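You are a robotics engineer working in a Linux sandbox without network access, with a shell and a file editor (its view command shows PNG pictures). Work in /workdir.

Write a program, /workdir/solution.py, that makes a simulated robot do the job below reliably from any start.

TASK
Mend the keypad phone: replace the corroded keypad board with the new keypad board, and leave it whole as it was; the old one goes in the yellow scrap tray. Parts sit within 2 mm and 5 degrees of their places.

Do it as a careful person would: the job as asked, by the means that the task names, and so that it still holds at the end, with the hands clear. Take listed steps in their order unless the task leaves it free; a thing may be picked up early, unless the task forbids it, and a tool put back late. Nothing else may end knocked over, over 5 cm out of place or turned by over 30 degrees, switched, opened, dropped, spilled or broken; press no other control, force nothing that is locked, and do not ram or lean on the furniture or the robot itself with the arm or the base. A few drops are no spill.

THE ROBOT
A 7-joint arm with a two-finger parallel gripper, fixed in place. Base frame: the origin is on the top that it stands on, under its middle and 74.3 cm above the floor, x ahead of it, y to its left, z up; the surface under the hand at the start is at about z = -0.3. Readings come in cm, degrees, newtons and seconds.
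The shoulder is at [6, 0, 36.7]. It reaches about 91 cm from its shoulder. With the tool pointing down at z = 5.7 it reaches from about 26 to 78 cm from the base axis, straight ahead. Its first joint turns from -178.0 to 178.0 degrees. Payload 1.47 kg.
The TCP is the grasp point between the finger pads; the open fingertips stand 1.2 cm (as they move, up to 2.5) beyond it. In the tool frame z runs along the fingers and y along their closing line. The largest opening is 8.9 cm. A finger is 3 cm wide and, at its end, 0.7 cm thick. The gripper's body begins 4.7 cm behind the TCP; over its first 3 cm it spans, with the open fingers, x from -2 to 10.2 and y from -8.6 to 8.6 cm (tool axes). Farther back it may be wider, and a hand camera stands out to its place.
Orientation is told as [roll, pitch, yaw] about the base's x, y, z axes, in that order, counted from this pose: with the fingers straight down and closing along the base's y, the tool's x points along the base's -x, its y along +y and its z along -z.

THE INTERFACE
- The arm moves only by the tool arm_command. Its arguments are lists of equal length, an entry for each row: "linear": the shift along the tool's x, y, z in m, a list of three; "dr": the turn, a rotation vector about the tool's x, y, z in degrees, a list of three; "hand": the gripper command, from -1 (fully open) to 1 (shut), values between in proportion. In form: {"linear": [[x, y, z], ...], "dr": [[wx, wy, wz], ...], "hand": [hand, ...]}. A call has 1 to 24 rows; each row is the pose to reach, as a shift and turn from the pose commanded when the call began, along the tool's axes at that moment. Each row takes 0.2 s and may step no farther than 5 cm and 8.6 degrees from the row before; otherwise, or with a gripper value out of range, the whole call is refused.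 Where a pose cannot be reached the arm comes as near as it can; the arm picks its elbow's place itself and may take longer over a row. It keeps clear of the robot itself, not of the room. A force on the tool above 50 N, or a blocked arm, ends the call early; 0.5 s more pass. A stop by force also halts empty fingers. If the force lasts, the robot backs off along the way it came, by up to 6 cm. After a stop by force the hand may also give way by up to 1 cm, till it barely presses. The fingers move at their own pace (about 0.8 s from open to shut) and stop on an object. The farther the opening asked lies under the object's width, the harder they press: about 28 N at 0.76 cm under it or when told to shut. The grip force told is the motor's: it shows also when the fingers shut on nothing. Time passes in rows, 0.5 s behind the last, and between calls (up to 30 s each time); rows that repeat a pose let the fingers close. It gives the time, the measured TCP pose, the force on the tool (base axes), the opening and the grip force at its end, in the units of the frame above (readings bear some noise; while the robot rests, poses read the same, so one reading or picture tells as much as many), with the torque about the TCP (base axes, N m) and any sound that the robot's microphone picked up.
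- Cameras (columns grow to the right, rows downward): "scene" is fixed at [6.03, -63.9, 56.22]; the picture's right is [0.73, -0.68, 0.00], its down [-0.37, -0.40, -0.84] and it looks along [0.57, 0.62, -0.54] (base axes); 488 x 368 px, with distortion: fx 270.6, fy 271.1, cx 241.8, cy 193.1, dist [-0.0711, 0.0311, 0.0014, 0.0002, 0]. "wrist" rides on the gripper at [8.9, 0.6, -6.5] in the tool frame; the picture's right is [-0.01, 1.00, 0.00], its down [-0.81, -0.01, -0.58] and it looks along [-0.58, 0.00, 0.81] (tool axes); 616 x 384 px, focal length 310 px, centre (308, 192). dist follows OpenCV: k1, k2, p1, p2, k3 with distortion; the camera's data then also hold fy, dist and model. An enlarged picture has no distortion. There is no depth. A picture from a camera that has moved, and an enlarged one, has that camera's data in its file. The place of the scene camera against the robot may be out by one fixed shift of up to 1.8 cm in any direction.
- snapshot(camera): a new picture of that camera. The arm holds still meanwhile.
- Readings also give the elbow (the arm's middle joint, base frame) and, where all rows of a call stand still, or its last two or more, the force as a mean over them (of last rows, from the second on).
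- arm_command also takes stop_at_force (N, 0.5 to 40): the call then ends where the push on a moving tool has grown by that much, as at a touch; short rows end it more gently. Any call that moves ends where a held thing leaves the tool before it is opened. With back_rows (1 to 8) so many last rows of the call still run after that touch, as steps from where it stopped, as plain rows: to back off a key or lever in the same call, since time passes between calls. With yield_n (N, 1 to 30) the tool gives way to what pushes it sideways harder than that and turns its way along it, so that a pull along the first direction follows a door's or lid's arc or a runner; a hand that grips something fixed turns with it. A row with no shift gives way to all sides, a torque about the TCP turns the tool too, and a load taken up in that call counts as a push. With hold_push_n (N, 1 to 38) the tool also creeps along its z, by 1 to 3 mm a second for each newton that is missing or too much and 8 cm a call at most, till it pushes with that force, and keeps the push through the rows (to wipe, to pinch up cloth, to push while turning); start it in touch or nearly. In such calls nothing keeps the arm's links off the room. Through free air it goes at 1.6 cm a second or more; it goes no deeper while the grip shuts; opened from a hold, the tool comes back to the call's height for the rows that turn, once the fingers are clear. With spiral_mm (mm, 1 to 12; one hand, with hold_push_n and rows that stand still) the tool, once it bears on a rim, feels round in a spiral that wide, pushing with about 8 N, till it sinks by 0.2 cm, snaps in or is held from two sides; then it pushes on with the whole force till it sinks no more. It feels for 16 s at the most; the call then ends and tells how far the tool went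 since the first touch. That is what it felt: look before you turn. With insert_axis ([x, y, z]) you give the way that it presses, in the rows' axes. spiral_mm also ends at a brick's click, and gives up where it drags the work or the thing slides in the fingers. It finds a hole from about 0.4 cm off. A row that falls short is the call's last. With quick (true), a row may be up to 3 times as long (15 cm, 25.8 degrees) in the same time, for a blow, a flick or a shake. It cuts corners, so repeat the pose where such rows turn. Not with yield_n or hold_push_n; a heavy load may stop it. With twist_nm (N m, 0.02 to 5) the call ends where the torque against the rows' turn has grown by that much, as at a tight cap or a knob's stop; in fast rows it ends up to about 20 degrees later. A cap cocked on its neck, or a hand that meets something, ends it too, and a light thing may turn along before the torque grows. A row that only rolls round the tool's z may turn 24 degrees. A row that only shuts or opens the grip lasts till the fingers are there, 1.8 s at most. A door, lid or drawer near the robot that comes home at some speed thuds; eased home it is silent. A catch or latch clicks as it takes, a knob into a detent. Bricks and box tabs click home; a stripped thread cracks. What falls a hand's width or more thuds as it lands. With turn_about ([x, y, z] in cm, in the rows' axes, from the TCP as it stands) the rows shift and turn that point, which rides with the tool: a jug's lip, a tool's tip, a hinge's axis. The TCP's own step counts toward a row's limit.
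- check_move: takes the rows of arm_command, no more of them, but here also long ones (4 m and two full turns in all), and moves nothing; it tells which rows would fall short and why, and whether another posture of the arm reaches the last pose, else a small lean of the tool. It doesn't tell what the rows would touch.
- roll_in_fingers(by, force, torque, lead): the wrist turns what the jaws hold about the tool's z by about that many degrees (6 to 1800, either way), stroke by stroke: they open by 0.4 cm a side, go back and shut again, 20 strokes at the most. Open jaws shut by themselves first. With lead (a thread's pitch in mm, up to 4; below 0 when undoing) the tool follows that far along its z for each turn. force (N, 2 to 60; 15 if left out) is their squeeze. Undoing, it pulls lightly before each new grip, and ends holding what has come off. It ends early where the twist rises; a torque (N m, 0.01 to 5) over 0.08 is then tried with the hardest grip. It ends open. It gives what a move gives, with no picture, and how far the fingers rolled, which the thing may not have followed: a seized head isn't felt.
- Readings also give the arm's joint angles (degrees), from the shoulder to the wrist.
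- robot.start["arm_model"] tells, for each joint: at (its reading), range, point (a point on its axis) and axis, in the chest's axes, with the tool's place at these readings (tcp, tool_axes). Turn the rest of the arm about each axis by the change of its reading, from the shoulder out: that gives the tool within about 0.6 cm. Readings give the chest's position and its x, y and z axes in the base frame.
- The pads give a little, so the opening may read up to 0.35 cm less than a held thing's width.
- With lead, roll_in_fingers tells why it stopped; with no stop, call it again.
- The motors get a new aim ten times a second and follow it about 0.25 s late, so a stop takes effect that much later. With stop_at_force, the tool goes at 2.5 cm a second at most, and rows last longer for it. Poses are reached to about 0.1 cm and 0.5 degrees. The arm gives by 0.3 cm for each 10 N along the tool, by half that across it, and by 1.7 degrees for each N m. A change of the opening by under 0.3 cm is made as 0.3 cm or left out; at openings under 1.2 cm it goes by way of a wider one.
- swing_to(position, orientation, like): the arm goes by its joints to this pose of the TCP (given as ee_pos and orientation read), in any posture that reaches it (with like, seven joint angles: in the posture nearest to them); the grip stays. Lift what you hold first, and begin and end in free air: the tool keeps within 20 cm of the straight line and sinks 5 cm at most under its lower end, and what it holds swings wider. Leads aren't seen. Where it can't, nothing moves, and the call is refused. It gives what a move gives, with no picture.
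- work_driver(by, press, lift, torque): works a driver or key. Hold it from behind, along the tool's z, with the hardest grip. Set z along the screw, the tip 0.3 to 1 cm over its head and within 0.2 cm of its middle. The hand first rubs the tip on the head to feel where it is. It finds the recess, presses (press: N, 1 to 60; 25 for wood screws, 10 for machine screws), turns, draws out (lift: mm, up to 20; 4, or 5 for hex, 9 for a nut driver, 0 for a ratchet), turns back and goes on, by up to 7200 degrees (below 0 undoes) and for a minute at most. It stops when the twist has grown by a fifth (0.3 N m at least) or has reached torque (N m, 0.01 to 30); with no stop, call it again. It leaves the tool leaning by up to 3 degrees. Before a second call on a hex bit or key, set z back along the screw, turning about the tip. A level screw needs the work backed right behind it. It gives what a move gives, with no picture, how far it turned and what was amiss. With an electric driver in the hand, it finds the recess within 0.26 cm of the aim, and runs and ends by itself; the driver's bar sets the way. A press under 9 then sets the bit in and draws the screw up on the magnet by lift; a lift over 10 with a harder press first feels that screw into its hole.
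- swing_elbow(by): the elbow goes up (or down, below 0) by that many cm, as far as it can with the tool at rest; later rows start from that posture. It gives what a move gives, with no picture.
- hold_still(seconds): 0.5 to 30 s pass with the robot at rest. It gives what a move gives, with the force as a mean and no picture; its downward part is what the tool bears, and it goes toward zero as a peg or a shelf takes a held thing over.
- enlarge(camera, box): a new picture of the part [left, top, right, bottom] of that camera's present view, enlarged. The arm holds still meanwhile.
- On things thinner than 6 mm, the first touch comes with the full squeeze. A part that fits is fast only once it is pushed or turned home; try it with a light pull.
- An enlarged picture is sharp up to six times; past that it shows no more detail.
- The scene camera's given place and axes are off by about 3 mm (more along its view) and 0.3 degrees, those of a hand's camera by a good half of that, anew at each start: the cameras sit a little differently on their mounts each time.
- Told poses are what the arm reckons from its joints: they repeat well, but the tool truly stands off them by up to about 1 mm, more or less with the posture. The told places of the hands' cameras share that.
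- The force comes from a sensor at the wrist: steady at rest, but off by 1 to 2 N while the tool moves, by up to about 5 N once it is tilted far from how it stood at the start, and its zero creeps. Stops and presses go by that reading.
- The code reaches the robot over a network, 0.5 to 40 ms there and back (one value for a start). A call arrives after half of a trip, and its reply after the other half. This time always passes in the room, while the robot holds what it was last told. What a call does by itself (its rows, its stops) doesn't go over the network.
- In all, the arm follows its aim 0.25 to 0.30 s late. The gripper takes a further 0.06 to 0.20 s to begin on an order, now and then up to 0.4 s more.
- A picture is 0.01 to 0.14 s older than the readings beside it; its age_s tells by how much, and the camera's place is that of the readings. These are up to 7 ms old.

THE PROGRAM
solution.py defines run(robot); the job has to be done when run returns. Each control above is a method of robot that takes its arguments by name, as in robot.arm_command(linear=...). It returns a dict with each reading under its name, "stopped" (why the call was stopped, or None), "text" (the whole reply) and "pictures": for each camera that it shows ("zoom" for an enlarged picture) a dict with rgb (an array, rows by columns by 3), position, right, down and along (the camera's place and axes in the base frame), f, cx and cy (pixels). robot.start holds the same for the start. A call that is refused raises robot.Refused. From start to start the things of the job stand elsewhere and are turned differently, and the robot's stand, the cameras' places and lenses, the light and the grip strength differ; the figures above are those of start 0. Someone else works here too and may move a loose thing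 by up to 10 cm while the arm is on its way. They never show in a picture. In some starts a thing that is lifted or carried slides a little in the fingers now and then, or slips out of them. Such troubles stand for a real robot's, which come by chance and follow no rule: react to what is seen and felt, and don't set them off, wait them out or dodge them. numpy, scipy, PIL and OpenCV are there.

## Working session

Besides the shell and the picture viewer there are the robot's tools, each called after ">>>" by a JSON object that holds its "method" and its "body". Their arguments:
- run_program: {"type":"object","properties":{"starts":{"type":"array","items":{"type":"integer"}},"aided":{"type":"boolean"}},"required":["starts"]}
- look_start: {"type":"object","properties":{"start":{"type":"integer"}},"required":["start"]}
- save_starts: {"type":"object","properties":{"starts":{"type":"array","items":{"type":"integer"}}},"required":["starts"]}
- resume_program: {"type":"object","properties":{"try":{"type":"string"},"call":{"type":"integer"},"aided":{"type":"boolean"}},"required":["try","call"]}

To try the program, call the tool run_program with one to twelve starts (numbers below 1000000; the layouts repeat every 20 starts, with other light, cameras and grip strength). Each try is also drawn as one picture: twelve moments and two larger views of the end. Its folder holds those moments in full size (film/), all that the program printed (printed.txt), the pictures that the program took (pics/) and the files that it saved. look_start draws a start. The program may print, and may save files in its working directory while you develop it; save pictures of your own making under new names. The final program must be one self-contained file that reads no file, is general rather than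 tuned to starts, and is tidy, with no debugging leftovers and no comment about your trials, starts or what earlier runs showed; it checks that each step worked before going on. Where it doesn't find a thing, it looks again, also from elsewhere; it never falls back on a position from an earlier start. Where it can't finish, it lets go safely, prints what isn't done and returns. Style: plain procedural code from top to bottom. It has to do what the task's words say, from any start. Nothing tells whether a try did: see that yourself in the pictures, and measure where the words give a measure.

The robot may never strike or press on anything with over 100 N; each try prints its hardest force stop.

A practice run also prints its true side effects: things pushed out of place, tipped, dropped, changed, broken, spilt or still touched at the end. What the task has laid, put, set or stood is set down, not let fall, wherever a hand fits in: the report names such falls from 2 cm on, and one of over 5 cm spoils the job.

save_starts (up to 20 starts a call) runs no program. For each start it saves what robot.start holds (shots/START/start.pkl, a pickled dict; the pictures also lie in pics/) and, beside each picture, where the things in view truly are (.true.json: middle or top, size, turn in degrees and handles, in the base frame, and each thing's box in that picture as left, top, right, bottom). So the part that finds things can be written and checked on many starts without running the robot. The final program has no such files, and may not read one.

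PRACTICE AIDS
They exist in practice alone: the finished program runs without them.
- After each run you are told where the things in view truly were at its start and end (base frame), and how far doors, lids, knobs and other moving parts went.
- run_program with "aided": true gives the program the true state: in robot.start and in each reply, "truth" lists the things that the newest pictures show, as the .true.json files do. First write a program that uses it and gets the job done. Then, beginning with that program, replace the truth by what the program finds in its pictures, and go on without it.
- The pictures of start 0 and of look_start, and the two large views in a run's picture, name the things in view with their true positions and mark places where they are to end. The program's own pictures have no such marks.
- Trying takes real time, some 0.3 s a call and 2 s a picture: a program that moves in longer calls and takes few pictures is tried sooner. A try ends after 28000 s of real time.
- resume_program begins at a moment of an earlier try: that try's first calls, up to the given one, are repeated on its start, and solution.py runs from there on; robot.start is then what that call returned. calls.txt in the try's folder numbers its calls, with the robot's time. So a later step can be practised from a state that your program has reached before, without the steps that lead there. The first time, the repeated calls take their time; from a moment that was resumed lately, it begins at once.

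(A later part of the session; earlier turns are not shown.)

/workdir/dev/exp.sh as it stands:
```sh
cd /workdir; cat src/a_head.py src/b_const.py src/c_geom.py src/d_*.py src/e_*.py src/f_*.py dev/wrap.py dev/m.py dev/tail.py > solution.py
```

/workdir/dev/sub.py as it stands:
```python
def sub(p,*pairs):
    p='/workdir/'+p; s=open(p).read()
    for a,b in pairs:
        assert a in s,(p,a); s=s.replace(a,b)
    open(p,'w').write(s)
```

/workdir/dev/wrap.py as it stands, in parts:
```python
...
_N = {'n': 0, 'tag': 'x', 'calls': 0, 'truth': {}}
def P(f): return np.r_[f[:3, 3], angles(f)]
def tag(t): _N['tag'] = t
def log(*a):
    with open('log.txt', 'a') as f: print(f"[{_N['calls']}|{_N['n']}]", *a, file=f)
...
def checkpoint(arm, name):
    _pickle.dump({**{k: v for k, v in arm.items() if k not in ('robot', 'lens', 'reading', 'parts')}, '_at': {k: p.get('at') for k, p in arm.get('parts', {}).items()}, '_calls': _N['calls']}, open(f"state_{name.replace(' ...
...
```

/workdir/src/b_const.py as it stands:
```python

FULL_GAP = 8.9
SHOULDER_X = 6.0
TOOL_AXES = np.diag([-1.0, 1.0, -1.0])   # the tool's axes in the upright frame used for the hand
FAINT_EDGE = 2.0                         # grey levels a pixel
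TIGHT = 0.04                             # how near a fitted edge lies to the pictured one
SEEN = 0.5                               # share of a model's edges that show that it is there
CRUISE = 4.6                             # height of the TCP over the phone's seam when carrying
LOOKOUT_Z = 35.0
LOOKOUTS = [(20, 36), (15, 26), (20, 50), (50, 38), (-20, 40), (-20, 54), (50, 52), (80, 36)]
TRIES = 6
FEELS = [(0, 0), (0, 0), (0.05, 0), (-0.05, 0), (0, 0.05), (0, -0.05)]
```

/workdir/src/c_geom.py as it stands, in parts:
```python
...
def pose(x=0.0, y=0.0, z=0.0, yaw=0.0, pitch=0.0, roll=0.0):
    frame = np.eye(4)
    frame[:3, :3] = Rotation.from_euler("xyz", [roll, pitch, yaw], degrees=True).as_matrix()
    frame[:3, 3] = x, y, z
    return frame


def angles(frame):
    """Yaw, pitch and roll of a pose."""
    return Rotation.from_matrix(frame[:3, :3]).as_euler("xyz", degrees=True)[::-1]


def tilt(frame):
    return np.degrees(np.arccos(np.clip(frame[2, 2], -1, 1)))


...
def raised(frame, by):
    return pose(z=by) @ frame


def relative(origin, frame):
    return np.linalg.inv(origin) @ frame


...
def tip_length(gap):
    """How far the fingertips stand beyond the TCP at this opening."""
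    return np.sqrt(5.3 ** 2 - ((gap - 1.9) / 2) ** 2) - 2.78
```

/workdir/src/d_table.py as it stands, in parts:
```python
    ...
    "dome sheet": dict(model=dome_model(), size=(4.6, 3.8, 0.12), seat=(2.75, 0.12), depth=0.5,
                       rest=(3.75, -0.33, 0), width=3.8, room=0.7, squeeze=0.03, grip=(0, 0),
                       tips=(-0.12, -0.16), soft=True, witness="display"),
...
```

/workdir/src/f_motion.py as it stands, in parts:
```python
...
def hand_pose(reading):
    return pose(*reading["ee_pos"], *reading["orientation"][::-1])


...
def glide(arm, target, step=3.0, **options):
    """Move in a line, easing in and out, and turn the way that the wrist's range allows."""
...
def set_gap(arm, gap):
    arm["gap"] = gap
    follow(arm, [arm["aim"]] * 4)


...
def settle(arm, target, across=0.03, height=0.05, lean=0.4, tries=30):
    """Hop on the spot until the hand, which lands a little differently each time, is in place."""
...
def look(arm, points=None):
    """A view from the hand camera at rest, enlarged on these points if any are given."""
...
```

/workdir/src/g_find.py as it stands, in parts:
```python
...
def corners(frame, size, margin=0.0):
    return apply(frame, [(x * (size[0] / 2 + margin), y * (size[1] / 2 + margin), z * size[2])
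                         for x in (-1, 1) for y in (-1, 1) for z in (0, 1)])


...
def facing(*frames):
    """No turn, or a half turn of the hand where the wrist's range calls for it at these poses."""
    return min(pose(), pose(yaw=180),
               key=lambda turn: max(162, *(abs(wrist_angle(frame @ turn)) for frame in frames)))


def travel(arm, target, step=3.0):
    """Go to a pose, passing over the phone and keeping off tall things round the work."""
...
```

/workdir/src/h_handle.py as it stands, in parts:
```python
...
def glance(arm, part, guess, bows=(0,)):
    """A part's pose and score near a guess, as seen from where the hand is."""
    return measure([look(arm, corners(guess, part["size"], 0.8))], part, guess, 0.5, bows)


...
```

```bash
cd /workdir && cat src/g_find.py src/h_handle.py src/i_run.py
```

```text
# ---------------------------------------------------------------- finding things

def corners(frame, size, margin=0.0):
    return apply(frame, [(x * (size[0] / 2 + margin), y * (size[1] / 2 + margin), z * size[2])
                         for x in (-1, 1) for y in (-1, 1) for z in (0, 1)])


def extent(model):
    return np.abs(model[:, :3]).max(0) * [2, 2, 1]


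def best_matches(view, models, guesses, reach, swing, cell, count=1):
    found = [(score, frame, model) for model in models for guess in guesses
             for score, frame in search(view, model, guess, reach, swing, cell, count)]
    return sorted(found, key=lambda match: -match[0])


def colour_of(view, frame, model):
    """The name of the colour that most of a thing's top has."""
    length, width, _ = extent(model)
    x, y = np.meshgrid(np.linspace(-0.45, 0.45, 25) * length, np.linspace(-0.45, 0.45, 13) * width)
    points = apply(frame, np.stack([x, y, 0 * x + np.median(model[:, 2])], -1))
    red, green, blue = sample(view["rgb"], project(view, points)).reshape(-1, 3).T + 5
    shares = {"red": (red > 1.3 * green) & (blue > 0.75 * green),
              "yellow": (green > 1.3 * blue) & (green > 0.6 * red) & (red > 0.95 * green),
              "green": (green > 1.25 * red) & (green > 1.15 * blue)}
    name = max(shares, key=lambda key: shares[key].mean())
    return name if shares[name].mean() > 0.25 else None


def hunt(arm, name, colour, models, guess, turn, least):
    """Search from high above, from one lookout after another; gives the pose and its model."""
    lookouts = [pose(SHOULDER_X, yaw=angle) @ pose(radius, 0, LOOKOUT_Z, 180, 35)
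                for angle, radius in LOOKOUTS]
    for lookout in lookouts:
        if np.abs(lookout - arm["aim"]).max() > 1:
            glide(arm, raised(arm["aim"], LOOKOUT_Z + 3 - arm["aim"][2, 3]))
            swing(arm, lookout)
        view = look(arm)
        under = pose(*view["camera"][:2, 3], guess[2, 3], angles(guess)[0])
        middling = models[len(models) // 2]
        for rough, frame, _ in best_matches(view, [middling], [under], 32, turn, 0.25, 3):
            close = look(arm, corners(frame, extent(middling), 2.5))
            score, frame, model = best_matches(close, models, [frame], 1.2, 5, 0.08)[0]
            log('hunt', name, round(rough, 2), round(score, 2), P(frame)[:4], colour_of(close, frame, model)) #D
            if score > least and colour_of(close, frame, model) == colour:
                return frame, model
    raise RuntimeError(f"the {name} was not found")


def facing(*frames):
    """No turn, or a half turn of the hand where the wrist's range calls for it at these poses."""
    return min(pose(), pose(yaw=180),
               key=lambda turn: max(162, *(abs(wrist_angle(frame @ turn)) for frame in frames)))


def travel(arm, target, step=3.0):
    """Go to a pose, passing over the phone and keeping off tall things round the work."""
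    phone = arm["phone"]
    if arm["aim"][2, 3] > phone[2, 3] + 22:
        above = pose(*phone[:2, 3], arm["aim"][2, 3], bearing(phone) + 180)
        swing(arm, above)
        glide(arm, level(above, phone[2, 3] + 14))
    height = max(phone[2, 3] + CRUISE, target[2, 3])
    legs = [raised(arm["aim"], max(0, phone[2, 3] + CRUISE - arm["aim"][2, 3])),
            raised(target, height - target[2, 3]), target]
    if np.linalg.norm((target - arm["aim"])[:2, 3]) < 1:
        legs = [target]
    for leg in legs:
        if np.abs(leg - arm["aim"]).max() > 0.01 and not (glide(arm, leg, step) or glide(arm, leg, step)):
            return False
    return True


def find_phone(arm):
    """Find the phone, and learn from it the size of the parts and how the camera is mounted."""
    sizes = [scaled(shell_model(), size) for size in np.linspace(0.91, 1.09, 7)]
    arm["phone"], model = hunt(arm, "phone", "red", sizes, pose(z=1.8), 180, 0.7)
    scale = extent(model)[0] / extent(shell_model())[0]
    rough = arm["phone"]
    hands = [rough @ pose(yaw=90 * quarter) for quarter in range(4)]
    views = []
    for index, hand in enumerate(sorted(hands, key=wrist_angle)):
        hand = hand @ pose(yaw=wrist_angle(hand) - np.clip(wrist_angle(hand), -140, 140))
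        for height in (16, 7) if index % 2 == 0 else (7, 16):
            travel(arm, raised(hand, height))
            view = look(arm, corners(rough, extent(model), 0.5 if views else 2.0))
            guesses = [raised(rough, z) for z in ((0,) if views else np.linspace(-1.5, 1.5, 7))]
            _, found, model = best_matches(view, [model], guesses, 1.5, 4, 0.07)[0]
            rough, score = fit([view], model, found, [1, 1, 1, 0.5, 0.5, 10])
            log('cal', round(score, 2), P(rough)) #D
            view["found"] = rough
            if score > SEEN:
                views.append(view)
    if len(views) < 5:
        raise RuntimeError("the phone could not be measured")
    phone, arm["scale"], mount = calibrate(views, shell_model(), level(rough), scale, arm["mount"])
    arm["phone"] = level(phone)
    error = feel_shell(arm) - phone[2, 3]
    log('CAL', P(phone), arm["scale"], P(relative(arm["mount"], mount)), 'touch', error) #D
    arm["mount"] = raised(mount, error)
    arm["phone"] = raised(arm["phone"], error)


def over_shell(arm):
    """Bring the fingertips just over the shell's two long edges, clear of the keys and window."""
    set_gap(arm, 3.3 * arm["scale"])
    top = PARTS["front shell"]["size"][2] * arm["scale"] + tip_length(arm["gap"])
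    hand = arm["phone"] @ pose(x=-0.7 * arm["scale"], z=top) @ facing(arm["phone"])
    travel(arm, raised(hand, 1.2))
    return top


def feel_shell(arm):
    """The height of the foot of the shell on the phone, by a light touch on its top."""
    top = over_shell(arm)
    if not touch(arm, 2.2):
        raise RuntimeError("the shell was not felt where it was seen")
    rest(arm)
    brief(arm, 'felt') #D
    height = arm["reading"]["ee_pos"][2] - top
    glide(arm, raised(arm["aim"], 2))
    return height


def find_mat(arm):
    """The pose of the tops of the spare mat's rests, and how the mat is stretched."""
    sizes = np.linspace(0.925, 1.075, 5)
    models = [scaled(mat_model(), x, y) for x in sizes for y in sizes]
    return hunt(arm, "spare mat", None, models, raised(arm["phone"], -0.93 * arm["scale"]), 12, 0.6)


# ---------------------------------------------------------------- looking at parts

def sized_parts(scale):
    """The table of parts at the size that they have here."""
    return {name: dict(part, name=name, model=scaled(part["model"], scale),
                       width=part["width"] * scale, size=np.multiply(part["size"], scale),
                       seat=pose(part["seat"][0] * scale, 0, part["seat"][1] * scale))
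            for name, part in PARTS.items()}


def apart(part, frame, other):
    """How far the corners of a part lie apart at two poses, sideways and in height."""
    change = corners(relative(frame, other), part["size"]) - corners(pose(), part["size"])
    return np.hypot(change[:, 0], change[:, 1]).max(), np.abs(change[:, 2]).max()


def measure(views, part, guess, reach, bows=(0,)):
    """A part's pose near a guess, and its score. What the views cannot tell is kept as guessed."""
    cell = 0.03 if part["size"][0] < 6 else 0.05
    spread = [1, 1, 1e-3 if len(views) == 1 else 0.5, 0.01, 0.01, 10]
    matches = []
    for model in (bowed(part["model"], bow) for bow in bows):
        for _, frame in search(views[-1], model, guess, reach, 8, cell, 2):
            matches.append((*fit(views, model, frame, spread), model))
    plain, plain_score, model = max(matches, key=lambda match: match[1])
    free, free_score = fit(views, model, plain, [1, 1, 0.5, 8, 8, 10])
    log('  measure', part['name'], len(views), P(relative(guess, plain))[:4], round(plain_score, 2), 'free', P(relative(guess, free)), round(free_score, 2), 'bow', round((model - part['model']).max(), 2)) #D
    differs = apart(part, plain, free)[1] > 0.1 or tilt(relative(plain, free)) > 4.5
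    if differs and free_score > plain_score + (0.06 if part["size"][0] > 2 else 0.12):
        return free, free_score
    return plain, plain_score


def inspect(arm, part, guess):
    """Look closely, from three places, at where a part is thought to lie."""
    tag(part['name'].split()[-1] + '_insp') #D
    over = level(guess, max(guess[2, 3] + 5.5, arm["phone"][2, 3] + CRUISE)) @ facing(guess)
    inward = -np.sign(relative(arm["phone"], over)[1, 3] + 3)
    aside = pose(*(5 * inward * arm["phone"][:3, 1])) @ over
    views = []
    for hand in (over, aside, over @ pose(x=4)):
        travel(arm, hand)
        views.append(look(arm, corners(guess, part["size"], 0.8)))
    return measure(views, part, guess, 0.8)


def glance(arm, part, guess, bows=(0,)):
    """A part's pose and score near a guess, as seen from where the hand is."""
    return measure([look(arm, corners(guess, part["size"], 0.8))], part, guess, 0.5, bows)


def in_hand(arm, part, held):
    """How a part sits between the jaws, given how it should; None if it is not there."""
    bows = np.arange(0, 0.26, 0.05) if part["soft"] else (0,)
    frame, score = glance(arm, part, hand_pose(arm["reading"]) @ held, bows)
    seen = relative(hand_pose(arm["reading"]), frame)
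    yaw, pitch, _ = angles(seen)
    return pose(seen[0, 3], 0, seen[2, 3], 180 * round(yaw / 180), pitch) if score > SEEN else None


# ---------------------------------------------------------------- moving parts

def rehearse_grip(arm, wide, narrow):
    """The jaws stop in steps that shift with each full opening: find steps that suit a soft part."""
    for attempt in range(20):
        set_gap(arm, wide)
        set_gap(arm, narrow)
        if abs(arm["reading"]["finger_gap"] - narrow) < 0.018 + 0.001 * attempt:
            break
        set_gap(arm, FULL_GAP - 0.13 * attempt)
    log('  rehearsed', attempt, round(narrow, 3), arm["reading"]["finger_gap"]) #D


def let_go(arm, part):
    set_gap(arm, part["width"] + 0.4)
    glide(arm, raised(arm["aim"], 1.5), 0.4)


def lift_alone(arm, witness):
    """Lift a gripped part off its guides; tells whether the witness stayed where it lay."""
    before, first_score = glance(arm, witness, witness["at"])
    for _ in range(2):
        glide(arm, raised(arm["aim"], 0.33), 0.1)
        after, score = glance(arm, witness, before)
        if score < 0.7 * first_score or apart(witness, before, after)[1] > 0.15:
            log('  BOARD CAME UP'); show_truth('keypad board') #D
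            return False
    return True


def pick(arm, part, turn, attempt):
    """Grip a part and lift it clear; gives its pose in the hand, or None if that failed."""
    tag(part['name'].split()[-1] + '_pick') #D
    seated = np.linalg.norm((part["at"] - arm["phone"])[:3, 3]) < 6
    wide, narrow = part["width"] + part["room"], part["width"] - part["squeeze"]
    height = part["tips"][0 if seated else 1] + (0, -0.03, 0.03)[attempt % 3]
    x, pitch = part["grip"]
    hand = part["at"] @ pose(x, 0, height, 0, pitch) @ pose(z=tip_length(part["width"])) @ turn
    travel(arm, raised(hand, 1.5))
    if part["soft"]:
        rehearse_grip(arm, wide, narrow)
    set_gap(arm, wide)
    settle(arm, raised(hand, 0.8), 0.05, 0.1)
    settle(arm, hand, 0.025, 0.02, 0.2)
    log('   miss', P(relative(hand, hand_pose(arm['reading']))), arm['reading']['joint angles']) #D
    set_gap(arm, narrow)
    brief(arm, 'grip') #D
    held = relative(hand_pose(arm["reading"]), part["at"])
    if not (seated and part["witness"]) or lift_alone(arm, arm["parts"][part["witness"]]):
        glide(arm, raised(hand, 1.5), 0.2)
        held = in_hand(arm, part, held)
        brief(arm, 'up'); show_truth(part['name']) #D
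        if held is not None:
            return held
    log('  PICK FAILED') #D
    touch(arm, arm["aim"][2, 3] - hand[2, 3], 1.5)
    let_go(arm, part)
    return None


def put(arm, part, held, target, snug):
    """Set a held part down and let it go. In a snug seat, feel about until it goes all the way."""
    tag(part['name'].split()[-1] + '_put') #D
    hover = part["depth"] + 0.15
    for shift in FEELS:
        travel(arm, raised(target @ np.linalg.inv(held), hover + 0.4), 1.5)
        seen = in_hand(arm, part, held)
        held = held if seen is None else seen
        if seen is None: log('  LOST'); show_truth(part['name']) #D
        settle(arm, raised(target @ pose(*shift) @ np.linalg.inv(held), hover), 0.02 if snug else 0.1)
        log('   hover', P(relative(target, hand_pose(arm['reading']) @ held)), arm['reading']['joint angles']) #D
        touch(arm, hover + (0.08 if part["soft"] else 0.4), 1.5)
        brief(arm, 'down') #D
        rest(arm)
        height = relative(target, hand_pose(arm["reading"]) @ held)[2, 3]
        log('   at', P(relative(target, hand_pose(arm["reading"]) @ held))) #D
        if seen is None or not snug or height < part["depth"] / 2:
            break
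    let_go(arm, part)
    part["at"] = target


def transfer(arm, name, target, tolerance):
    """Move a part to a pose, trying again until it is seen to lie there."""
    part = arm["parts"][name]
    checkpoint(arm, name) #D
    for attempt in range(TRIES):
        frame, score = inspect(arm, part, part["at"])
        log('TRANSFER', name, attempt, P(relative(target, frame)), round(score, 2)); show_truth(name) #D
        if score < SEEN:
            raise RuntimeError(f"the {name} was not found")
        part["at"] = frame
        if max(apart(part, target, frame)) < tolerance and tilt(frame) < 3:
            return
        held = pick(arm, part, facing(frame, target), attempt)
        if held is not None:
            put(arm, part, held, target, tolerance < 0.55)
    raise RuntimeError(f"the {name} could not be put in its place")


# ---------------------------------------------------------------- the job

def press_shell(arm):
    top = over_shell(arm)
    for force in (3, 38):
        touch(arm, 3.0, force)
        brief(arm, 'press') #D
        rest(arm)
        log('   height', arm["reading"]["ee_pos"][2] - top - arm['phone'][2, 3]) #D
    glide(arm, raised(arm["aim"], 2))
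    log('SHELL', feel_shell(arm) - arm["phone"][2, 3]) #D
    log('SHELL', P(relative(arm['phone'], inspect(arm, arm['parts']['front shell'], arm['phone'])[0]))) #D


def mend(arm):
    find_phone(arm)
    phone, scale = arm["phone"], arm["scale"]
    parts = arm["parts"] = sized_parts(scale)
    shell, board = parts["front shell"], parts["keypad board"]
    mat, mat_edges = find_mat(arm)
    stretch = np.r_[extent(mat_edges)[:2] / extent(mat_model())[:2], 1]
    tray, _ = hunt(arm, "scrap tray", "yellow", [scaled(tray_model(), scale)],
                   raised(phone, -2.1 * scale), 90, 0.6)
    new_board, _ = hunt(arm, "new board", "green", [board["model"]], raised(phone, -scale), 180, 0.6)
    shell["at"], board["at"] = phone, phone @ board["seat"]
    for name in ON_BOARD:
        parts[name]["at"] = board["at"] @ parts[name]["seat"]

    for name in ["front shell"] + ON_BOARD[::-1]:
        transfer(arm, name, mat @ pose(*(parts[name]["rest"] * stretch)), 0.6)
        mat = level(mat, shell["at"][2, 3])
    transfer(arm, "keypad board", raised(tray, 0.4) @ facing(tray) @ facing(phone), 1.0)
    board["at"] = new_board
    transfer(arm, "keypad board", phone @ board["seat"], 0.15)
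    checkpoint(arm, 'in new') #D
    for name in ON_BOARD:
        board["at"] = inspect(arm, board, board["at"])[0]
        transfer(arm, name, board["at"] @ parts[name]["seat"], 0.15)
        checkpoint(arm, 'in ' + name) #D
    transfer(arm, "front shell", phone, 0.5)
    checkpoint(arm, 'in shell') #D
    press_shell(arm)


def run(robot):
    arm = connect(robot)
    try:
        mend(arm)
        print("The phone is mended and the corroded board is in the scrap tray.")
    except RuntimeError as problem:
        print(f"Not done: {problem}.")
    glide(arm, raised(arm["aim"], 15))
```

```bash
cd /workdir && cat dev/build.py dev/wrap.py dev/L dev/sub.py dev/pm.py; echo ----; cat dev/m.py; ls runs | tail -5; ls runs/028_start7 | head -20
```

```text
"""build.py final | dev | exp [state.pkl]   (exp appends dev/m.py; state is embedded as _STATE)"""
import sys,glob,re,base64
mode=sys.argv[1]
src=''.join(open(f).read() for f in sorted(glob.glob('/workdir/src/*.py')))
if mode=='final':
    src=''.join(l for l in src.splitlines(True) if not l.rstrip().endswith('#D'))
else:
    src+=open('/workdir/dev/wrap.py').read()
    if len(sys.argv)>2: src+=f"\nimport base64\n_STATE=_pickle.loads(base64.b64decode({base64.b64encode(open(sys.argv[2],'rb').read())!r}))\n"
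    if mode=='exp': src+=open('/workdir/dev/m.py').read()
    src+=open('/workdir/dev/tail.py').read()
compile(src,'solution.py','exec')
open('/workdir/solution.py','w').write(src)


# ================================================================ development wrapper
import pickle as _pickle
np.set_printoptions(precision=3, suppress=True, linewidth=170)
_N = {'n': 0, 'tag': 'x', 'calls': 0, 'truth': {}}
def P(f): return np.r_[f[:3, 3], angles(f)]
def tag(t): _N['tag'] = t
def log(*a):
    with open('log.txt', 'a') as f: print(f"[{_N['calls']}|{_N['n']}]", *a, file=f)
def brief(arm, t=''):
    r = arm['reading']
    extra = [l[:50] for l in r['text'].split('\n') if l.split(':')[0] not in ('t','ee_pos','orientation','ft_force','torque','finger_gap','grasp_force','joint angles','elbow','chest position','chest axes',"joints allow a turn about the tool's z of", 'mean force')]
    log(t, r['ee_pos'], r['orientation'], 'F', r['ft_force'], 'gap', r['finger_gap'], 'grip', r['grasp_force'], extra)
_make_view = make_view
def make_view(picture, hand, gap, mount):
    _N['n'] += 1
    _pickle.dump(dict(picture=picture, hand=hand, gap=gap, mount=mount, truth=dict(_N['truth']), call=_N['calls']), open(f"{_N['n']:03d}_{_N['tag']}.pkl", 'wb'))
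    return _make_view(picture, hand, gap, mount)
class _Spy:
    def __init__(self, robot):
        self._r = robot; self._note(robot.start)
    def _note(self, r):
        if isinstance(r, dict) and r.get('truth'):
            t = r['truth']; t = t.get('things', t) if isinstance(t, dict) else t
            _N['truth'].update({x['name']: x for x in t})
    def __getattr__(self, k):
        v = getattr(self._r, k)
        if k in ('start', 'Refused'): return v
        def call(**kw):
            r = v(**kw); _N['calls'] += 1; self._note(r); return r
        return call
def true_pose(name):
    t = _N['truth'][name]; return t
def show_truth(*words):
    for k, t in _N['truth'].items():
        if any(w in k for w in words): log('   TRUE', *t.values())
def checkpoint(arm, name):
    _pickle.dump({**{k: v for k, v in arm.items() if k not in ('robot', 'lens', 'reading', 'parts')}, '_at': {k: p.get('at') for k, p in arm.get('parts', {}).items()}, '_calls': _N['calls']}, open(f"state_{name.replace(' ','_')}_{_N['calls']}.st", 'wb'))
def restore(robot):
    _N['calls'] = _STATE['_calls']
    robot.start['pictures'] = robot.snapshot(camera='wrist')['pictures']
    arm = connect(robot); arm.update(_STATE); arm['parts'] = sized_parts(arm['scale'])
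    for k, f in _STATE['_at'].items(): arm['parts'][k]['at'] = f
    return arm
#!/bin/bash
# L RUN [grep pattern]
sed 's/stopped in row.*asked.*/STOP/; s/  */ /g; s/\[ /[/g; s/ \]/]/g; s/\([ \[-]\)0\./\1./g' /workdir/runs/$1/log.txt | cut -c1-170 | grep -E "${2:-.}"
def sub(p,*pairs):
    p='/workdir/'+p; s=open(p).read()
    for a,b in pairs:
        assert a in s,(p,a); s=s.replace(a,b)
    open(p,'w').write(s)
import sys,cv2,numpy as np,glob
from u import *
R,cols,sc=sys.argv[1],int(sys.argv[2]),float(sys.argv[3])
fs=[f for p in sys.argv[4:] for f in sorted(glob.glob(f'/workdir/runs/{R}*/*{p}.pkl'))]
w,h=int(616*sc),int(384*sc)
M=np.zeros(((len(fs)+cols-1)//cols*h,cols*w,3),np.uint8)
for k,f in enumerate(fs):
    i=cv2.resize(np.array(pic_of(load(f))['rgb'])[:,:,::-1],(w,h),interpolation=cv2.INTER_CUBIC if sc>1 else cv2.INTER_AREA)
    cv2.putText(i,f.split('/')[-1][:-4],(3,14),0,0.5,(255,0,255),1)
    M[k//cols*h:k//cols*h+h,k%cols*w:k%cols*w+w]=i
cv2.imwrite('/workdir/pics/m.png',M)
----

_transfer = transfer
def transfer(arm, name, target, tolerance):
    if name == 'dome sheet':
        checkpoint(arm, name); experiment(arm); raise RuntimeError('experiment over')
    _transfer(arm, name, target, tolerance)

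def experiment(arm):
    rng = np.random.default_rng(1)
    part = arm['parts']['dome sheet']; disp = arm['parts']['display']; tag('exp')
    seat = part['at']
    for pitch in (0, 30, 50):
      for k in range(24):
        sq = rng.uniform(0.0, .10); tipz = rng.uniform(-.16, -.04) 
        wide, narrow = part['width'] + .7, part['width'] - sq
        G = lambda f: f @ pose(0.05 if pitch else 1.55, 0, tipz, 0, pitch) @ pose(-1.5, 0, tip_length(part['width']))
        travel(arm, raised(G(seat), 1.2))
        set_gap(arm, 8.9 - rng.uniform(0, 1)); set_gap(arm, wide); set_gap(arm, narrow); free = arm['reading']['finger_gap']; set_gap(arm, wide)
        d, q = glance(arm, part, seat)
        hand = G(level(d, seat[2, 3]))
        settle(arm, hand, .025, .02, .2); m = P(relative(hand, hand_pose(arm['reading'])))
        set_gap(arm, narrow); r1 = arm['reading']
        glide(arm, raised(hand, 0.35 - tipz - .05), .1); r2 = arm['reading']
        look(arm, corners(seat, (9, 4, .5), .5)); T = _N['truth']
        log('EXP', pitch, round(part['width'] - free, 3), round(tipz, 3), round(tipz + r1['ee_pos'][2] - hand[2, 3], 3), r1['ft_force'][2], r1['finger_gap'], r1['grasp_force'], r2['grasp_force'], P(relative(seat, d))[[1, 3]], round(q, 2), T['white dome sheet']['foot_top_z'], T['corroded keypad board']['foot_top_z'], T['small display']['foot_top_z'])
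        glide(arm, raised(hand, .12), .2); set_gap(arm, wide)
024_start7
025_start7
026_start7
027_start7
028_start7
001_x.pkl
002_x.pkl
003_x.pkl
004_x.pkl
005_x.pkl
006_x.pkl
007_x.pkl
008_x.pkl
009_x.pkl
010_x.pkl
011_x.pkl
012_x.pkl
013_x.pkl
014_x.pkl
015_x.pkl
016_x.pkl
017_x.pkl
018_x.pkl
019_x.pkl
020_x.pkl
```

View /workdir/start0/pics/000_wrist.png

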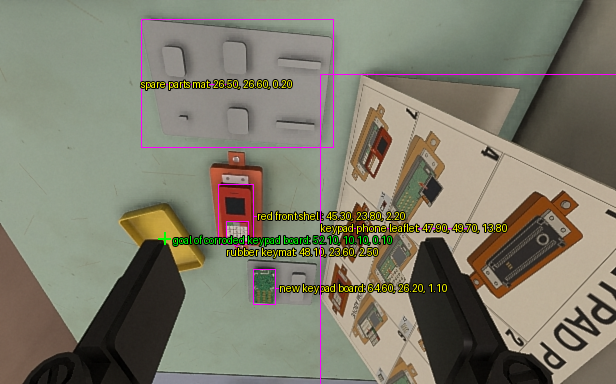

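```bash
cd /workdir && cat dev/tail.py dev/u.py dev/v.py; bash dev/L 027_start7 | head -150; ls runs/027_start7 | grep -v pkl; cat runs/027_start7/calls.txt | tail -3
```

```text
_run = run
def run(robot):
    _run(_Spy(robot))
import pickle, json, glob, numpy as np, cv2
def load(f):
    return pickle.load(open(f,'rb'))
def pic_of(r):
    if 'picture' in r: return r['picture']
    p=r['pictures']; return p.get('zoom') or p.get('wrist') or p.get('scene')
def project(pic, P):
    d = np.asarray(P) - pic['position']
    z = d @ pic['along']
    return np.stack([pic['cx'] + pic['f'] * (d @ pic['right']) / z, pic['cy'] + pic['f'] * (d @ pic['down']) / z], -1)
def rect(pic, c, yaw, z, hx, hy, res):
    xs=np.arange(-hx,hx+1e-9,res); ys=np.arange(hy,-hy-1e-9,-res)
    X,Y=np.meshgrid(xs,ys); a=np.radians(yaw)
    P=np.stack([c[0]+X*np.cos(a)-Y*np.sin(a), c[1]+X*np.sin(a)+Y*np.cos(a), X*0+z],-1)
    uv=project(pic,P).astype(np.float32)
    return cv2.remap(np.array(pic['rgb'])[:,:,::-1].copy(),uv[...,0],uv[...,1],cv2.INTER_CUBIC)
def start_truth(s):
    T={}
    for c in ('scene','wrist'):
        for t in json.load(open(f'/workdir/shots/{s}/pics/000_{c}.true.json'))['things']: T[t['name']]=t
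    return T
import sys; sys.path.insert(0,'/workdir/dev')
from u import load, pic_of, glob
for f in sorted(glob.glob('/workdir/src/*.py')): exec(compile(open(f).read(),f,'exec'))
np.set_printoptions(precision=3,suppress=True,linewidth=150)
def V(pat, corr=None):
    out=[]
    for f in sorted(glob.glob('/workdir/runs/'+pat+'.pkl')):
        r=load(f); v=make_view(r['picture'],r['hand'],r['gap'],r['mount'] if 'mount' in r else relative(r['hand'],camera_pose(r['picture']))@r['correction']); v['name']=f.split('/')[-1][:-4]; v['r']=r; out.append(v)
    return out
def P(f): return np.r_[f[:3,3],angles(f)]
def draw(view, items, k=2):
    im=cv2.resize((view['rgb']*(0.6+0.4*view['free'][...,None])+40*(1-view['free'][...,None])).astype(np.uint8)[:,:,::-1],None,fx=k,fy=k,interpolation=cv2.INTER_CUBIC)
    for model,frame in items:
        pts,err,sl,cl=edge_errors(view,model,frame,TIGHT)
        for p,e,c in zip(project(view,apply(frame,pts)),err,cl):
            cv2.circle(im,tuple(np.round((p+.5)*k-.5).astype(int)),1 if k<2 else 2,(255,120,0) if abs(e)<.02 and c>.3 else (255,0,255),-1)
    cv2.putText(im,view.get('name',''),(3,14),0,.5,(255,0,255),1)
    return im
def grid(view, frame, hx, hy, cell, s=1):
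    im,_=plan_view(view,frame,max(hx,hy)*s,cell*s); n=len(im)//2; im=im.astype(np.uint8)[:,:,::-1].copy(); o=im.copy()
    for t in np.arange(-20,20,.5):
        k=int(round(n+t/cell)); col=(255,255,0) if t%1==0 else (255,0,255)
        cv2.line(o,(k,0),(k,2*n),col,1); cv2.line(o,(0,k),(2*n,k),col,1)
    im=cv2.addWeighted(im,.7,o,.3,0); a,b=int(hx/cell),int(hy/cell)
    return im[n-b:n+b,n-a:n+a]
def mont(ims,cols,f='/workdir/pics/m.png'):
    h=max(i.shape[0] for i in ims); w=max(i.shape[1] for i in ims); M=np.zeros(((len(ims)+cols-1)//cols*h,cols*w,3),np.uint8)
    for k,i in enumerate(ims): M[k//cols*h:k//cols*h+i.shape[0],k%cols*w:k%cols*w+i.shape[1]]=i
    cv2.imwrite(f,M)
def refine(groups, fn, par, fixed=(), iters=10, w0=.12, spread=(1,1,1,.2,.2,10)):
    """groups: list of [views, frame, scale]; fn(**par)->model"""
    names=[k for k in par if k not in fixed]; par=dict(par); p0=dict(par); n=len(names)
    st=[g[1] for g in groups]
    for w in np.r_[np.geomspace(w0,TIGHT,iters),TIGHT,TIGHT]:
        M=fn(**par); dM=[fn(**{**par,k:par[k]+1e-7}) for k in names]; rows=[]
        for gi,(vs,f,s) in enumerate(groups):
            for v in vs:
                pts,err,sl,cl=edge_errors(v,scaled(M,s),f,w)
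                allp,sh=seen_edges(scaled(M,s),f,v); sh&=sample(v['free'],project(v,apply(f,allp))[None])[0]>.99
                J=np.zeros((len(err),n+6*len(groups)))
                for j,m in enumerate(dM):
                    if m.shape!=M.shape: continue
                    d=(seen_edges(scaled(m,s),f,v)[0]-allp)[sh]/1e-7
                    J[:,j]=((d@f[:3,:3].T)*sl).sum(1)
                J[:,n+6*gi:n+6*gi+6]=pose_slopes(pts,sl,f); rows.append((J,err,cl))
        sp=np.r_[np.full(n,.3),np.tile(np.r_[spread[:3],np.radians(spread[3:])],len(groups))]
        dr=np.r_[[par[k]-p0[k] for k in names],np.concatenate([offset(a,g[1]) for a,g in zip(st,groups)])]
        step=robust_step(*map(np.concatenate,zip(*rows)),w,dr,sp)
        for j,k in enumerate(names): par[k]+=step[j]
        for gi,g in enumerate(groups): g[1]=g[1]@nudge(step[n+6*gi:n+6*gi+6])
    print(', '.join(f'{k}={v:.3f}' for k,v in par.items()))
    for vs,f,s in groups:
        print(' pose',P(f))
        for v in vs:
            f2,q=fit([v],scaled(fn(**par),s),f,[1,1,.001,.01,.01,10],.06); print('   ',v['name'],P(relative(f,f2))[[0,1,3]],round(q,2))
    return par
log=lambda *a:None
tag=log
[8|3] hunt phone .75 .89 [51.099 11.841 1.8 -131.333] red
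[14|4] cal .92 [50.865 12.135 2.223 -131.562 .081 .184]
[17|5] cal .91 [50.884 12.119 2.096 -131.549 .132 -.007]
[20|6] cal .86 [51.146 12.045 2.096 -131.547 .25 .034]
[23|7] cal .85 [51.13 12.03 2.251 -131.579 .227 .006]
[26|8] cal .95 [51.038 11.772 2.234 -131.57 .065 -.119]
[29|9] cal .93 [51.064 11.803 2.106 -131.563 -.004 -.065]
[32|10] cal .91 [50.792 11.858 2.096 -131.56 -.258 -.152]
[35|11] cal .9 [50.768 11.859 2.224 -131.559 -.23 -.167]
[40|11] felt [51.5, 12.55, 5.23] [-.1, -.1, -131.9] F [-.3, -.3, .5] gap 3.46 grip .1 []
[41|11] CAL [50.952 11.957 1.9 -131.572 -.025 -.063] 1.045078423725514 [-.072 .025 .025 -.017 -.05 -.048] touch -.1260882519387727
[47|13] hunt spare mat .67 .96 [64.27 25.466 .802 -131.572] None
[51|15] hunt scrap tray .91 .98 [34.467 14.938 -.421 179.779] yellow
[55|17] hunt new board .45 .56 [51.01 11.993 .729 -131.176] red
[57|18] hunt new board .43 .38 [68.991 -2.603 .729 -141.157] None
[59|19] hunt new board .43 .49 [46.979 7.352 .729 49.031] None
[65|21] hunt new board .74 .9 [39.938 -6.323 .729 -127.176] green
[76|24] measure front shell 3 [.001 -.009 .008 .045] .81 free [-. -.008 .006 .062 .115 .103] .82 bow .0
[76|24] TRANSFER front shell 0 [18.945 -8.708 .979 .045 . .] .81
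[76|24] TRUE red front shell [51.0, 11.9, 2.3] [11.7, 4.9, 1.0] -132.0 0 [1.8, 2.8]
[85|24] miss [-.017 .007 .017 -.072 -.1 -.] [10.2, 32.6, 4.0, 127.9, -6.3, 19.8, -28.8]
[86|24] grip [50.97, 11.95, 4.24] [.0, -.1, -131.7] F [1.0, -.8, .5] gap 4.92 grip 23.9 []
[89|25] measure front shell 1 [.008 .022 -. -.089] .82 free [.013 .022 -.011 -.092 .021 -.023] .84 bow .0
[89|25] up [50.94, 11.98, 5.76] [-.1, -.1, -131.6] F [-.2, -.2, -.3] gap 4.92 grip 24.5 []
[89|25] TRUE red front shell [51.0, 12.0, 3.8] [11.7, 4.9, 1.0] -132.0 0 [3.3, 4.3]
[94|26] measure front shell 1 [.008 -.039 -. .101] .78 free [.027 -.038 -.034 .083 .002 -.026] .91 bow .0
[95|26] hover [-.076 -.002 1.179 -.028 .001 -.1] [14.6, 63.3, 4.8, 67.0, -5.6, 50.1, -28.0]
[96|26] down [70.04, 20.41, 3.27] [.0, -.1, -131.6] F [.0, -.1, .3] gap 4.92 grip 24.3 ['stopped in row 14: the force on the tool changed b']
[97|26] at [-.05 -.032 .039 -.028 .001 -.1]
[108|29] measure front shell 3 [-.05 -.049 -.001 .064] .86 free [-.048 -.046 -.003 .056 -.053 .234] .87 bow .0
[108|29] TRANSFER front shell 1 [-.05 -.049 -.001 .064 -. .] .86
[108|29] TRUE red front shell [70.1, 20.4, 1.3] [11.7, 4.9, 1.0] -132.0 0 [.8, 1.8]
[117|32] measure keymat 3 [.016 -.017 -.04 .002] .84 free [.017 -.016 -.041 .032 -.109 .133] .84 bow .0
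[117|32] TRANSFER keymat 0 [25.302 -.686 1.477 .002 -. .] .84
[117|32] TRUE rubber keymat [49.1, 9.8, 2.6] [4.8, 4.0, .5] -132.0 0 [2.3, 2.9]
[120|32] rehearsed 0 3.357 3.37
[138|32] miss [.01 -.016 -.003 .07 .1 .1] [6.9, 28.7, 4.8, 133.9, -7.8, 17.5, -30.1]
[139|32] grip [48.86, 9.65, 5.01] [.1, .1, -131.5] F [.4, .0, 1.6] gap 3.37 grip .8 []
[141|33] measure display 1 [.008 -.019 -. -.042] .89 free [.016 -.022 -.023 -.028 -.037 -.106] .91 bow .0
[144|34] measure display 1 [.02 -.027 -. .042] .86 free [.03 -.031 -.029 .036 -.007 -.279] .9 bow .0
[147|35] measure display 1 [.017 -.006 -. .003] .85 free [.035 -.01 -.048 .024 -.258 -.32] .91 bow .0
[150|36] measure keymat 1 [-.011 -.031 . .106] .85 free [.015 -.031 -.023 .126 -.607 .006] .89 bow .05
[150|36] up [48.9, 9.64, 6.46] [.1, .1, -131.5] F [.0, -.1, .2] gap 3.37 grip .8 []
[150|36] TRUE rubber keymat [49.1, 9.8, 4.1] [4.8, 4.0, .5] -131.0 0 [3.8, 4.3]
[155|37] measure keymat 1 [.015 -.018 . .089] .87 free [.014 -.02 .003 .055 -.458 -.191] .92 bow .05
[156|37] hover [.053 -.086 .466 .072 -.101 .1] [21.1, 61.6, 5.9, 71.1, -7.2, 47.6, -19.8]
[157|37] down [66.11, 28.14, 3.51] [.1, .1, -131.5] F [-.3, -.3, .2] gap 3.37 grip .1 []
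[158|37] at [.014 -.063 .007 .072 -.001 .1]
[169|40] measure keymat 3 [-.028 -.077 .029 .128] .82 free [-.031 -.077 .032 .17 .346 .099] .83 bow .0
[169|40] TRANSFER keymat 1 [-.028 -.077 .029 .128 . .] .82
[169|40] TRUE rubber keymat [66.3, 28.3, 1.1] [4.8, 4.0, .5] -131.0 0 [.8, 1.4]
[178|43] measure dome sheet 3 [.052 -.061 -.053 .114] .79 free [.052 -.06 -.052 .074 -.012 -.163] .79 bow .0
[178|43] TRANSFER dome sheet 0 [18.401 -.73 1.359 .114 -. -.] .79
[178|43] TRUE white dome sheet [49.0, 9.8, 2.3] [4.8, 4.0, .1] -131.0 0 [2.2, 2.3]
[185|43] rehearsed 1 3.941 3.93
[192|43] miss [.003 .024 .002 -.041 .1 .1] [8.0, 29.6, 3.9, 133.4, -6.8, 17.0, -30.6]
[193|43] grip [49.02, 9.8, 4.62] [.2, .1, -130.9] F [-.5, -.6, 3.3] gap 3.93 grip 1.1 []
[195|44] measure display 1 [. -.027 -. .085] .87 free [.012 -.029 -.028 .147 -.192 -.028] .91 bow .0
[198|45] measure display 1 [.038 .004 -. -.162] .83 free [.055 .002 -.039 -.103 -.098 -.215] .9 bow .0
[201|46] measure display 1 [.004 -.028 -. -.21] .85 free [.019 -.031 -.037 -.109 -.129 -.169] .9 bow .0
[204|47] measure dome sheet 1 [-.332 -.174 . -.207] .29 free [-.202 -.135 -.1 .581 1.874 -2.088] .28 bow .05
[204|47] up [48.97, 9.8, 5.98] [.1, .1, -131.0] F [.0, -.4, .3] gap 3.93 grip .1 []
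[204|47] TRUE white dome sheet [49.0, 9.8, 2.3] [4.8, 4.0, .1] -131.0 0 [2.2, 2.3]
[204|47] PICK FAILED
[216|50] measure dome sheet 3 [.005 .009 .027 .632] .76 free [.005 .008 .033 .649 .384 .064] .78 bow .0
[216|50] TRANSFER dome sheet 1 [18.407 -.721 1.386 .746 . .] .76
[216|50] TRUE white dome sheet [49.0, 9.8, 2.3] [4.8, 4.0, .1] -131.0 0 [2.2, 2.3]
[220|50] rehearsed 0 3.941 3.93
[234|50] miss [-.008 .023 .015 -.174 -. .1] [7.6, 29.6, 4.3, 133.4, -7.4, 17.1, -30.6]
[235|50] grip [49.03, 9.81, 4.6] [.1, .1, -131.0] F [-.3, -.2, 3.2] gap 3.93 grip .5 []
[237|51] measure display 1 [.011 -.037 -. .005] .84 free [.026 -.039 -.037 .055 -.097 -.115] .9 bow .0
[240|52] measure display 1 [.009 -.019 -. -.053] .89 free [.016 -.021 -.019 -.031 -.095 -.065] .91 bow .0
[243|53] measure display 1 [.013 -.008 -. -.051] .88 free [.02 -.01 -.019 -.023 -.102 -.184] .9 bow .0
[246|54] measure dome sheet 1 [-.483 .271 -. -.249] .32 free [-.653 .28 .126 -.365 .206 2.366] .36 bow .1
[246|54] up [48.97, 9.82, 5.98] [.1, .1, -131.0] F [.0, -.2, .5] gap 3.93 grip .1 []
[246|54] TRUE white dome sheet [49.0, 9.8, 2.3] [4.8, 4.0, .1] -131.0 0 [2.2, 2.3]
[246|54] PICK FAILED
[258|57] measure dome sheet 3 [-.024 .007 .002 -.152] .69 free [-.027 .008 .007 -.213 -.025 -.479] .7 bow .0
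[258|57] TRANSFER dome sheet 2 [18.382 -.714 1.388 .593 . -.] .69
[258|57] TRUE white dome sheet [49.0, 9.8, 2.3] [4.8, 4.0, .1] -131.0 0 [2.2, 2.3]
[262|57] rehearsed 0 3.941 3.93
[283|57] miss [.017 .029 .013 -.121 -. .1] [7.2, 29.6, 4.6, 133.3, -7.9, 17.3, -30.2]
[284|57] grip [49.05, 9.8, 4.61] [.1, .0, -130.5] F [-.6, -.3, 3.2] gap 3.93 grip .3 []
[286|58] measure display 1 [-.02 -.018 -. .23] .86 free [-.007 -.02 -.032 .265 -.163 -.21] .9 bow .0
[289|59] measure display 1 [.02 . -. -.125] .85 free [.035 -.003 -.037 -.078 -.189 -.134] .91 bow .0
[292|60] measure display 1 [.006 -.001 -. -.125] .85 free [.021 -.003 -.038 -.07 -.217 -.161] .9 bow .0
[295|61] measure dome sheet 1 [-.542 .277 . .597] .3 free [-.669 .29 .113 .308 1.539 .61] .33 bow .25
[295|61] up [49.0, 9.78, 5.96] [.0, -.1, -130.6] F [-.2, -.3, .5] gap 3.93 grip .0 []
[295|61] TRUE white dome sheet [49.1, 9.8, 2.3] [4.8, 4.0, .1] -131.0 0 [2.2, 2.3]
[295|61] PICK FAILED
[307|64] measure dome sheet 3 [-.048 .041 .019 .474] .74 free [-.047 .04 .025 .518 .389 -.016] .75 bow .0
[307|64] TRANSFER dome sheet 3 [18.334 -.673 1.407 1.068 . -.] .74
[307|64] TRUE white dome sheet [49.1, 9.8, 2.3] [4.8, 4.0, .1] -131.0 0 [2.2, 2.3]
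[311|64] rehearsed 0 3.941 3.93
[320|64] miss [.015 -.016 -.006 .005 -.1 .] [6.8, 29.7, 5.0, 133.1, -8.4, 17.6, -30.3]
[321|64] grip [49.09, 9.83, 4.63] [.0, -.1, -130.6] F [1.2, -.5, 3.2] gap 3.93 grip .3 []
[323|65] measure display 1 [.013 -.038 -. .023] .9 free [.019 -.039 -.014 .064 -.186 .053] .91 bow .0
[326|66] measure display 1 [.009 -.021 -. -.146] .82 free [.028 -.024 -.042 -.116 -.075 -.169] .9 bow .0
[329|67] measure display 1 [.012 -.028 -. -.167] .84 free [.028 -.031 -.04 -.099 -.152 -.187] .89 bow .0
[332|68] measure dome sheet 1 [-.377 .161 . -1.556] .32 free [-.498 .167 .103 -2.082 2.022 2.054] .31 bow .0
[332|68] up [49.03, 9.8, 6.03] [.0, -.1, -130.5] F [.1, -.3, .6] gap 3.93 grip .2 []
[332|68] TRUE white dome sheet [49.0, 9.8, 2.3] [4.8, 4.0, .1] -132.0 0 [2.2, 2.3]
[332|68] PICK FAILED
[344|71] measure dome sheet 3 [.055 -.099 -.038 -1.809] .77 free [.055 -.099 -.038 -1.768 .056 .152] .77 bow .0
[344|71] TRANSFER dome sheet 4 [18.391 -.772 1.369 -.741 . -.] .77
[344|71] TRUE white dome sheet [49.0, 9.8, 2.3] [4.8, 4.0, .1] -132.0 0 [2.2, 2.3]
[348|71] rehearsed 0 3.941 3.93
[356|71] miss [-.011 .003 .003 .113 .1 .] [6.7, 29.7, 5.0, 133.3, -8.2, 17.2, -28.8]
[357|71] grip [49.04, 9.87, 4.6] [.1, .1, -132.3] F [-.3, -.6, 3.9] gap 3.93 grip .5 []
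[359|72] measure display 1 [-.011 -.036 -. -.281] .84 free [.004 -.038 -.035 -.223 -.078 -.136] .9 bow .0
[362|73] measure display 1 [.028 -.024 -. .133] .88 free [.035 -.026 -.02 .151 -.031 -.19] .91 bow .0
[365|74] measure display 1 [.049 -.029 -. .065] .83 free [.069 -.032 -.047 .161 -.21 -.044] .9 bow .0
[368|75] measure dome sheet 1 [-.522 .272 . .1] .3 free [-.726 .309 .22 -.045 1.156 -.536] .35 bow .0
[368|75] up [48.94, 9.82, 5.91] [.0, .1, -132.2] F [-.1, -.2, .9] gap 3.93 grip .1 []
[368|75] TRUE white dome sheet [49.0, 9.8, 2.3] [4.8, 4.0, .1] -132.0 0 [2.2, 2.3]
[368|75] PICK FAILED
[380|78] measure dome sheet 3 [-.008 .05 .005 .24] .79 free [-.009 .05 .009 .228 .149 -.148] .8 bow .0
[380|78] TRANSFER dome sheet 5 [18.383 -.722 1.374 -.501 . -.] .79
[380|78] TRUE white dome sheet [49.0, 9.8, 2.3] [4.8, 4.0, .1] -132.0 0 [2.2, 2.3]
[384|78] rehearsed 0 3.941 3.93
[398|78] miss [.014 .009 -.003 -.126 .1 .] [6.4, 29.7, 5.2, 133.3, -8.6, 17.3, -28.6]
[399|78] grip [49.06, 9.79, 4.59] [.0, .1, -132.3] F [.9, -.6, 3.4] gap 3.96 grip .9 []
[401|79] measure display 1 [.007 -.008 -. -.259] .81 free [.026 -.012 -.043 -.191 -.104 -.12] .9 bow .0
[404|80] measure display 1 [.011 -.078 -. .128] .8 free [.031 -.083 -.047 .167 -.016 -.175] .9 bow .0
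[407|81] measure display 1 [.02 -.051 -. .12] .82 free [.041 -.054 -.046 .177 .009 -.176] .91 bow .0
[410|82] measure dome sheet 1 [.007 .076 -. .253] .74 free [-.005 .072 .019 -.118 -.192 -1.234] .87 bow .15
[410|82] up [49.0, 9.77, 5.96] [.0, .1, -132.2] F [.1, -.5, .6] gap 3.96 grip .4 []
[410|82] TRUE white dome sheet [49.0, 9.8, 3.7] [4.8, 4.0, .1] -132.0 1 [3.6, 3.9]
[415|83] measure dome sheet 1 [.05 -.018 . .532] .67 free [.001 -.025 .061 .078 -.135 -1.799] .88 bow .15
[416|83] hover [-.035 -.039 .665 -.228 -.235 .] [17.0, 50.9, 6.4, 92.3, -8.2, 37.2, -20.6]
[417|83] down [61.73, 23.11, 3.16] [.0, .0, -131.8] F [.4, -.4, .8] gap 3.96 grip .7 []
[418|83] at [.038 -.015 -.035 -.228 -.235 .]
calls.txt
film
film.png
log.txt
pics
printed.txt
solution.py
419 498.7 s arm_command
420 500.4 s arm_command
421 502.6 s arm_command
```

```bash
cd /workdir/dev && python pm.py 027_start7 2 1.0 041_sheet_insp 042_sheet_insp 044_sheet_pick 082_sheet_pick
```

```text
(no output)
```

View /workdir/pics/m.png

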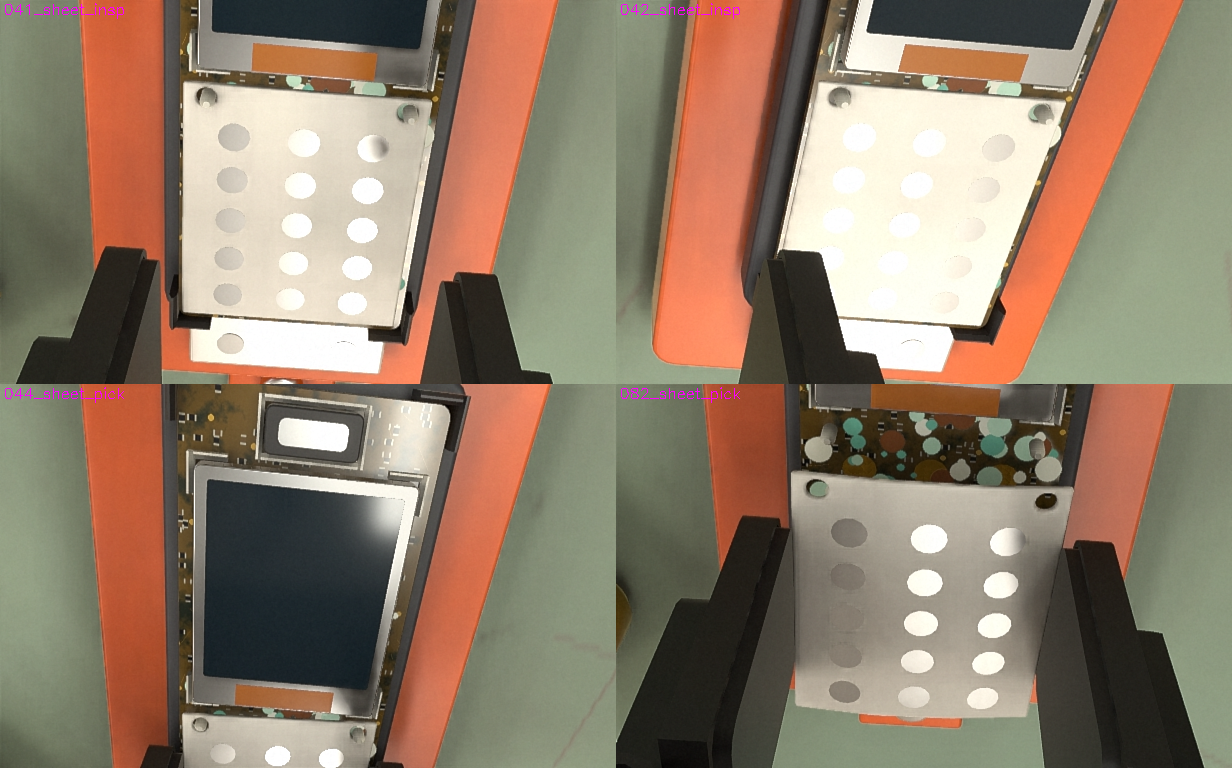

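```bash
cd /workdir && python - <<'E'
import sys; sys.path.insert(0,'dev')
from sub import sub
sub('src/b_const.py',("TRIES = 6","TRIES = 20"))
sub('src/d_table.py',("squeeze=0.03","squeeze=0.055"))
sub('src/h_handle.py',("""    hand = part["at"] @ pose(x, 0, height, 0, pitch)""","""    base = part["at"]
    if part["soft"] and seated and tilt(base) < 3:
        base = base @ pose(yaw=angles(relative(base, arm["phone"]))[0])
    hand = base @ pose(x, 0, height, 0, pitch)"""))
E
cat > dev/m.py <<'E'

_transfer = transfer
_done = []
def transfer(arm, name, target, tolerance):
    if name == 'dome sheet' and not _done:
        _done.append(1); checkpoint(arm, 'exp'); experiment(arm)
    _transfer(arm, name, target, tolerance)

def experiment(arm):
    rng = np.random.default_rng(int(arm['scale']*1e6))
    part = arm['parts']['dome sheet']; tag('exp')
    seat = part['at']; turn = facing(seat)
    for k in range(30):
        sq = rng.uniform(0.03, .10); tipz = rng.uniform(-.22, -.04); x = rng.choice([0, -.7]); step = rng.choice([.1, .5]); centre = rng.choice([0, 1])
        wide, narrow = part['width'] + .7, part['width'] - sq
        G = lambda f: f @ pose(x, 0, tipz + tip_length(part['width'])) @ turn
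        travel(arm, raised(G(seat), 1.2))
        for j in range(10):
            set_gap(arm, 8.9 - rng.uniform(0, 1)); set_gap(arm, wide); set_gap(arm, narrow); free = arm['reading']['finger_gap']
            if 0.015 < part['width'] - free < .12: break
        set_gap(arm, wide)
        d, q = glance(arm, part, seat)
        if k == 0: first = d
        hand = G(seat @ pose(0, relative(seat, d if centre else first)[1, 3]))
        settle(arm, hand, .025, .02, .2); m = P(relative(hand, hand_pose(arm['reading'])))
        set_gap(arm, narrow); r1 = arm['reading']
        glide(arm, raised(hand, 0.35 - tipz - .05), step); r2 = arm['reading']
        look(arm, corners(seat, (9, 4, .5), .5)); T = _N['truth']
        log('EXP', x, step, centre, round(part['width'] - free, 3), round(part['width'] - r1['finger_gap'], 3), round(tipz, 3), round(tipz + r1['ee_pos'][2] - hand[2, 3], 3), r1['ft_force'][2], r1['grasp_force'], r2['grasp_force'], *P(relative(first, d))[[0, 1, 3]].round(3), round(q, 2), *T['white dome sheet']['foot_top_z'], T['corroded keypad board']['foot_top_z'][0], round(seat[2,3],2))
        glide(arm, raised(hand, -tipz), .2); set_gap(arm, wide)
E
python dev/build.py exp
```

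```text
(no output)
```

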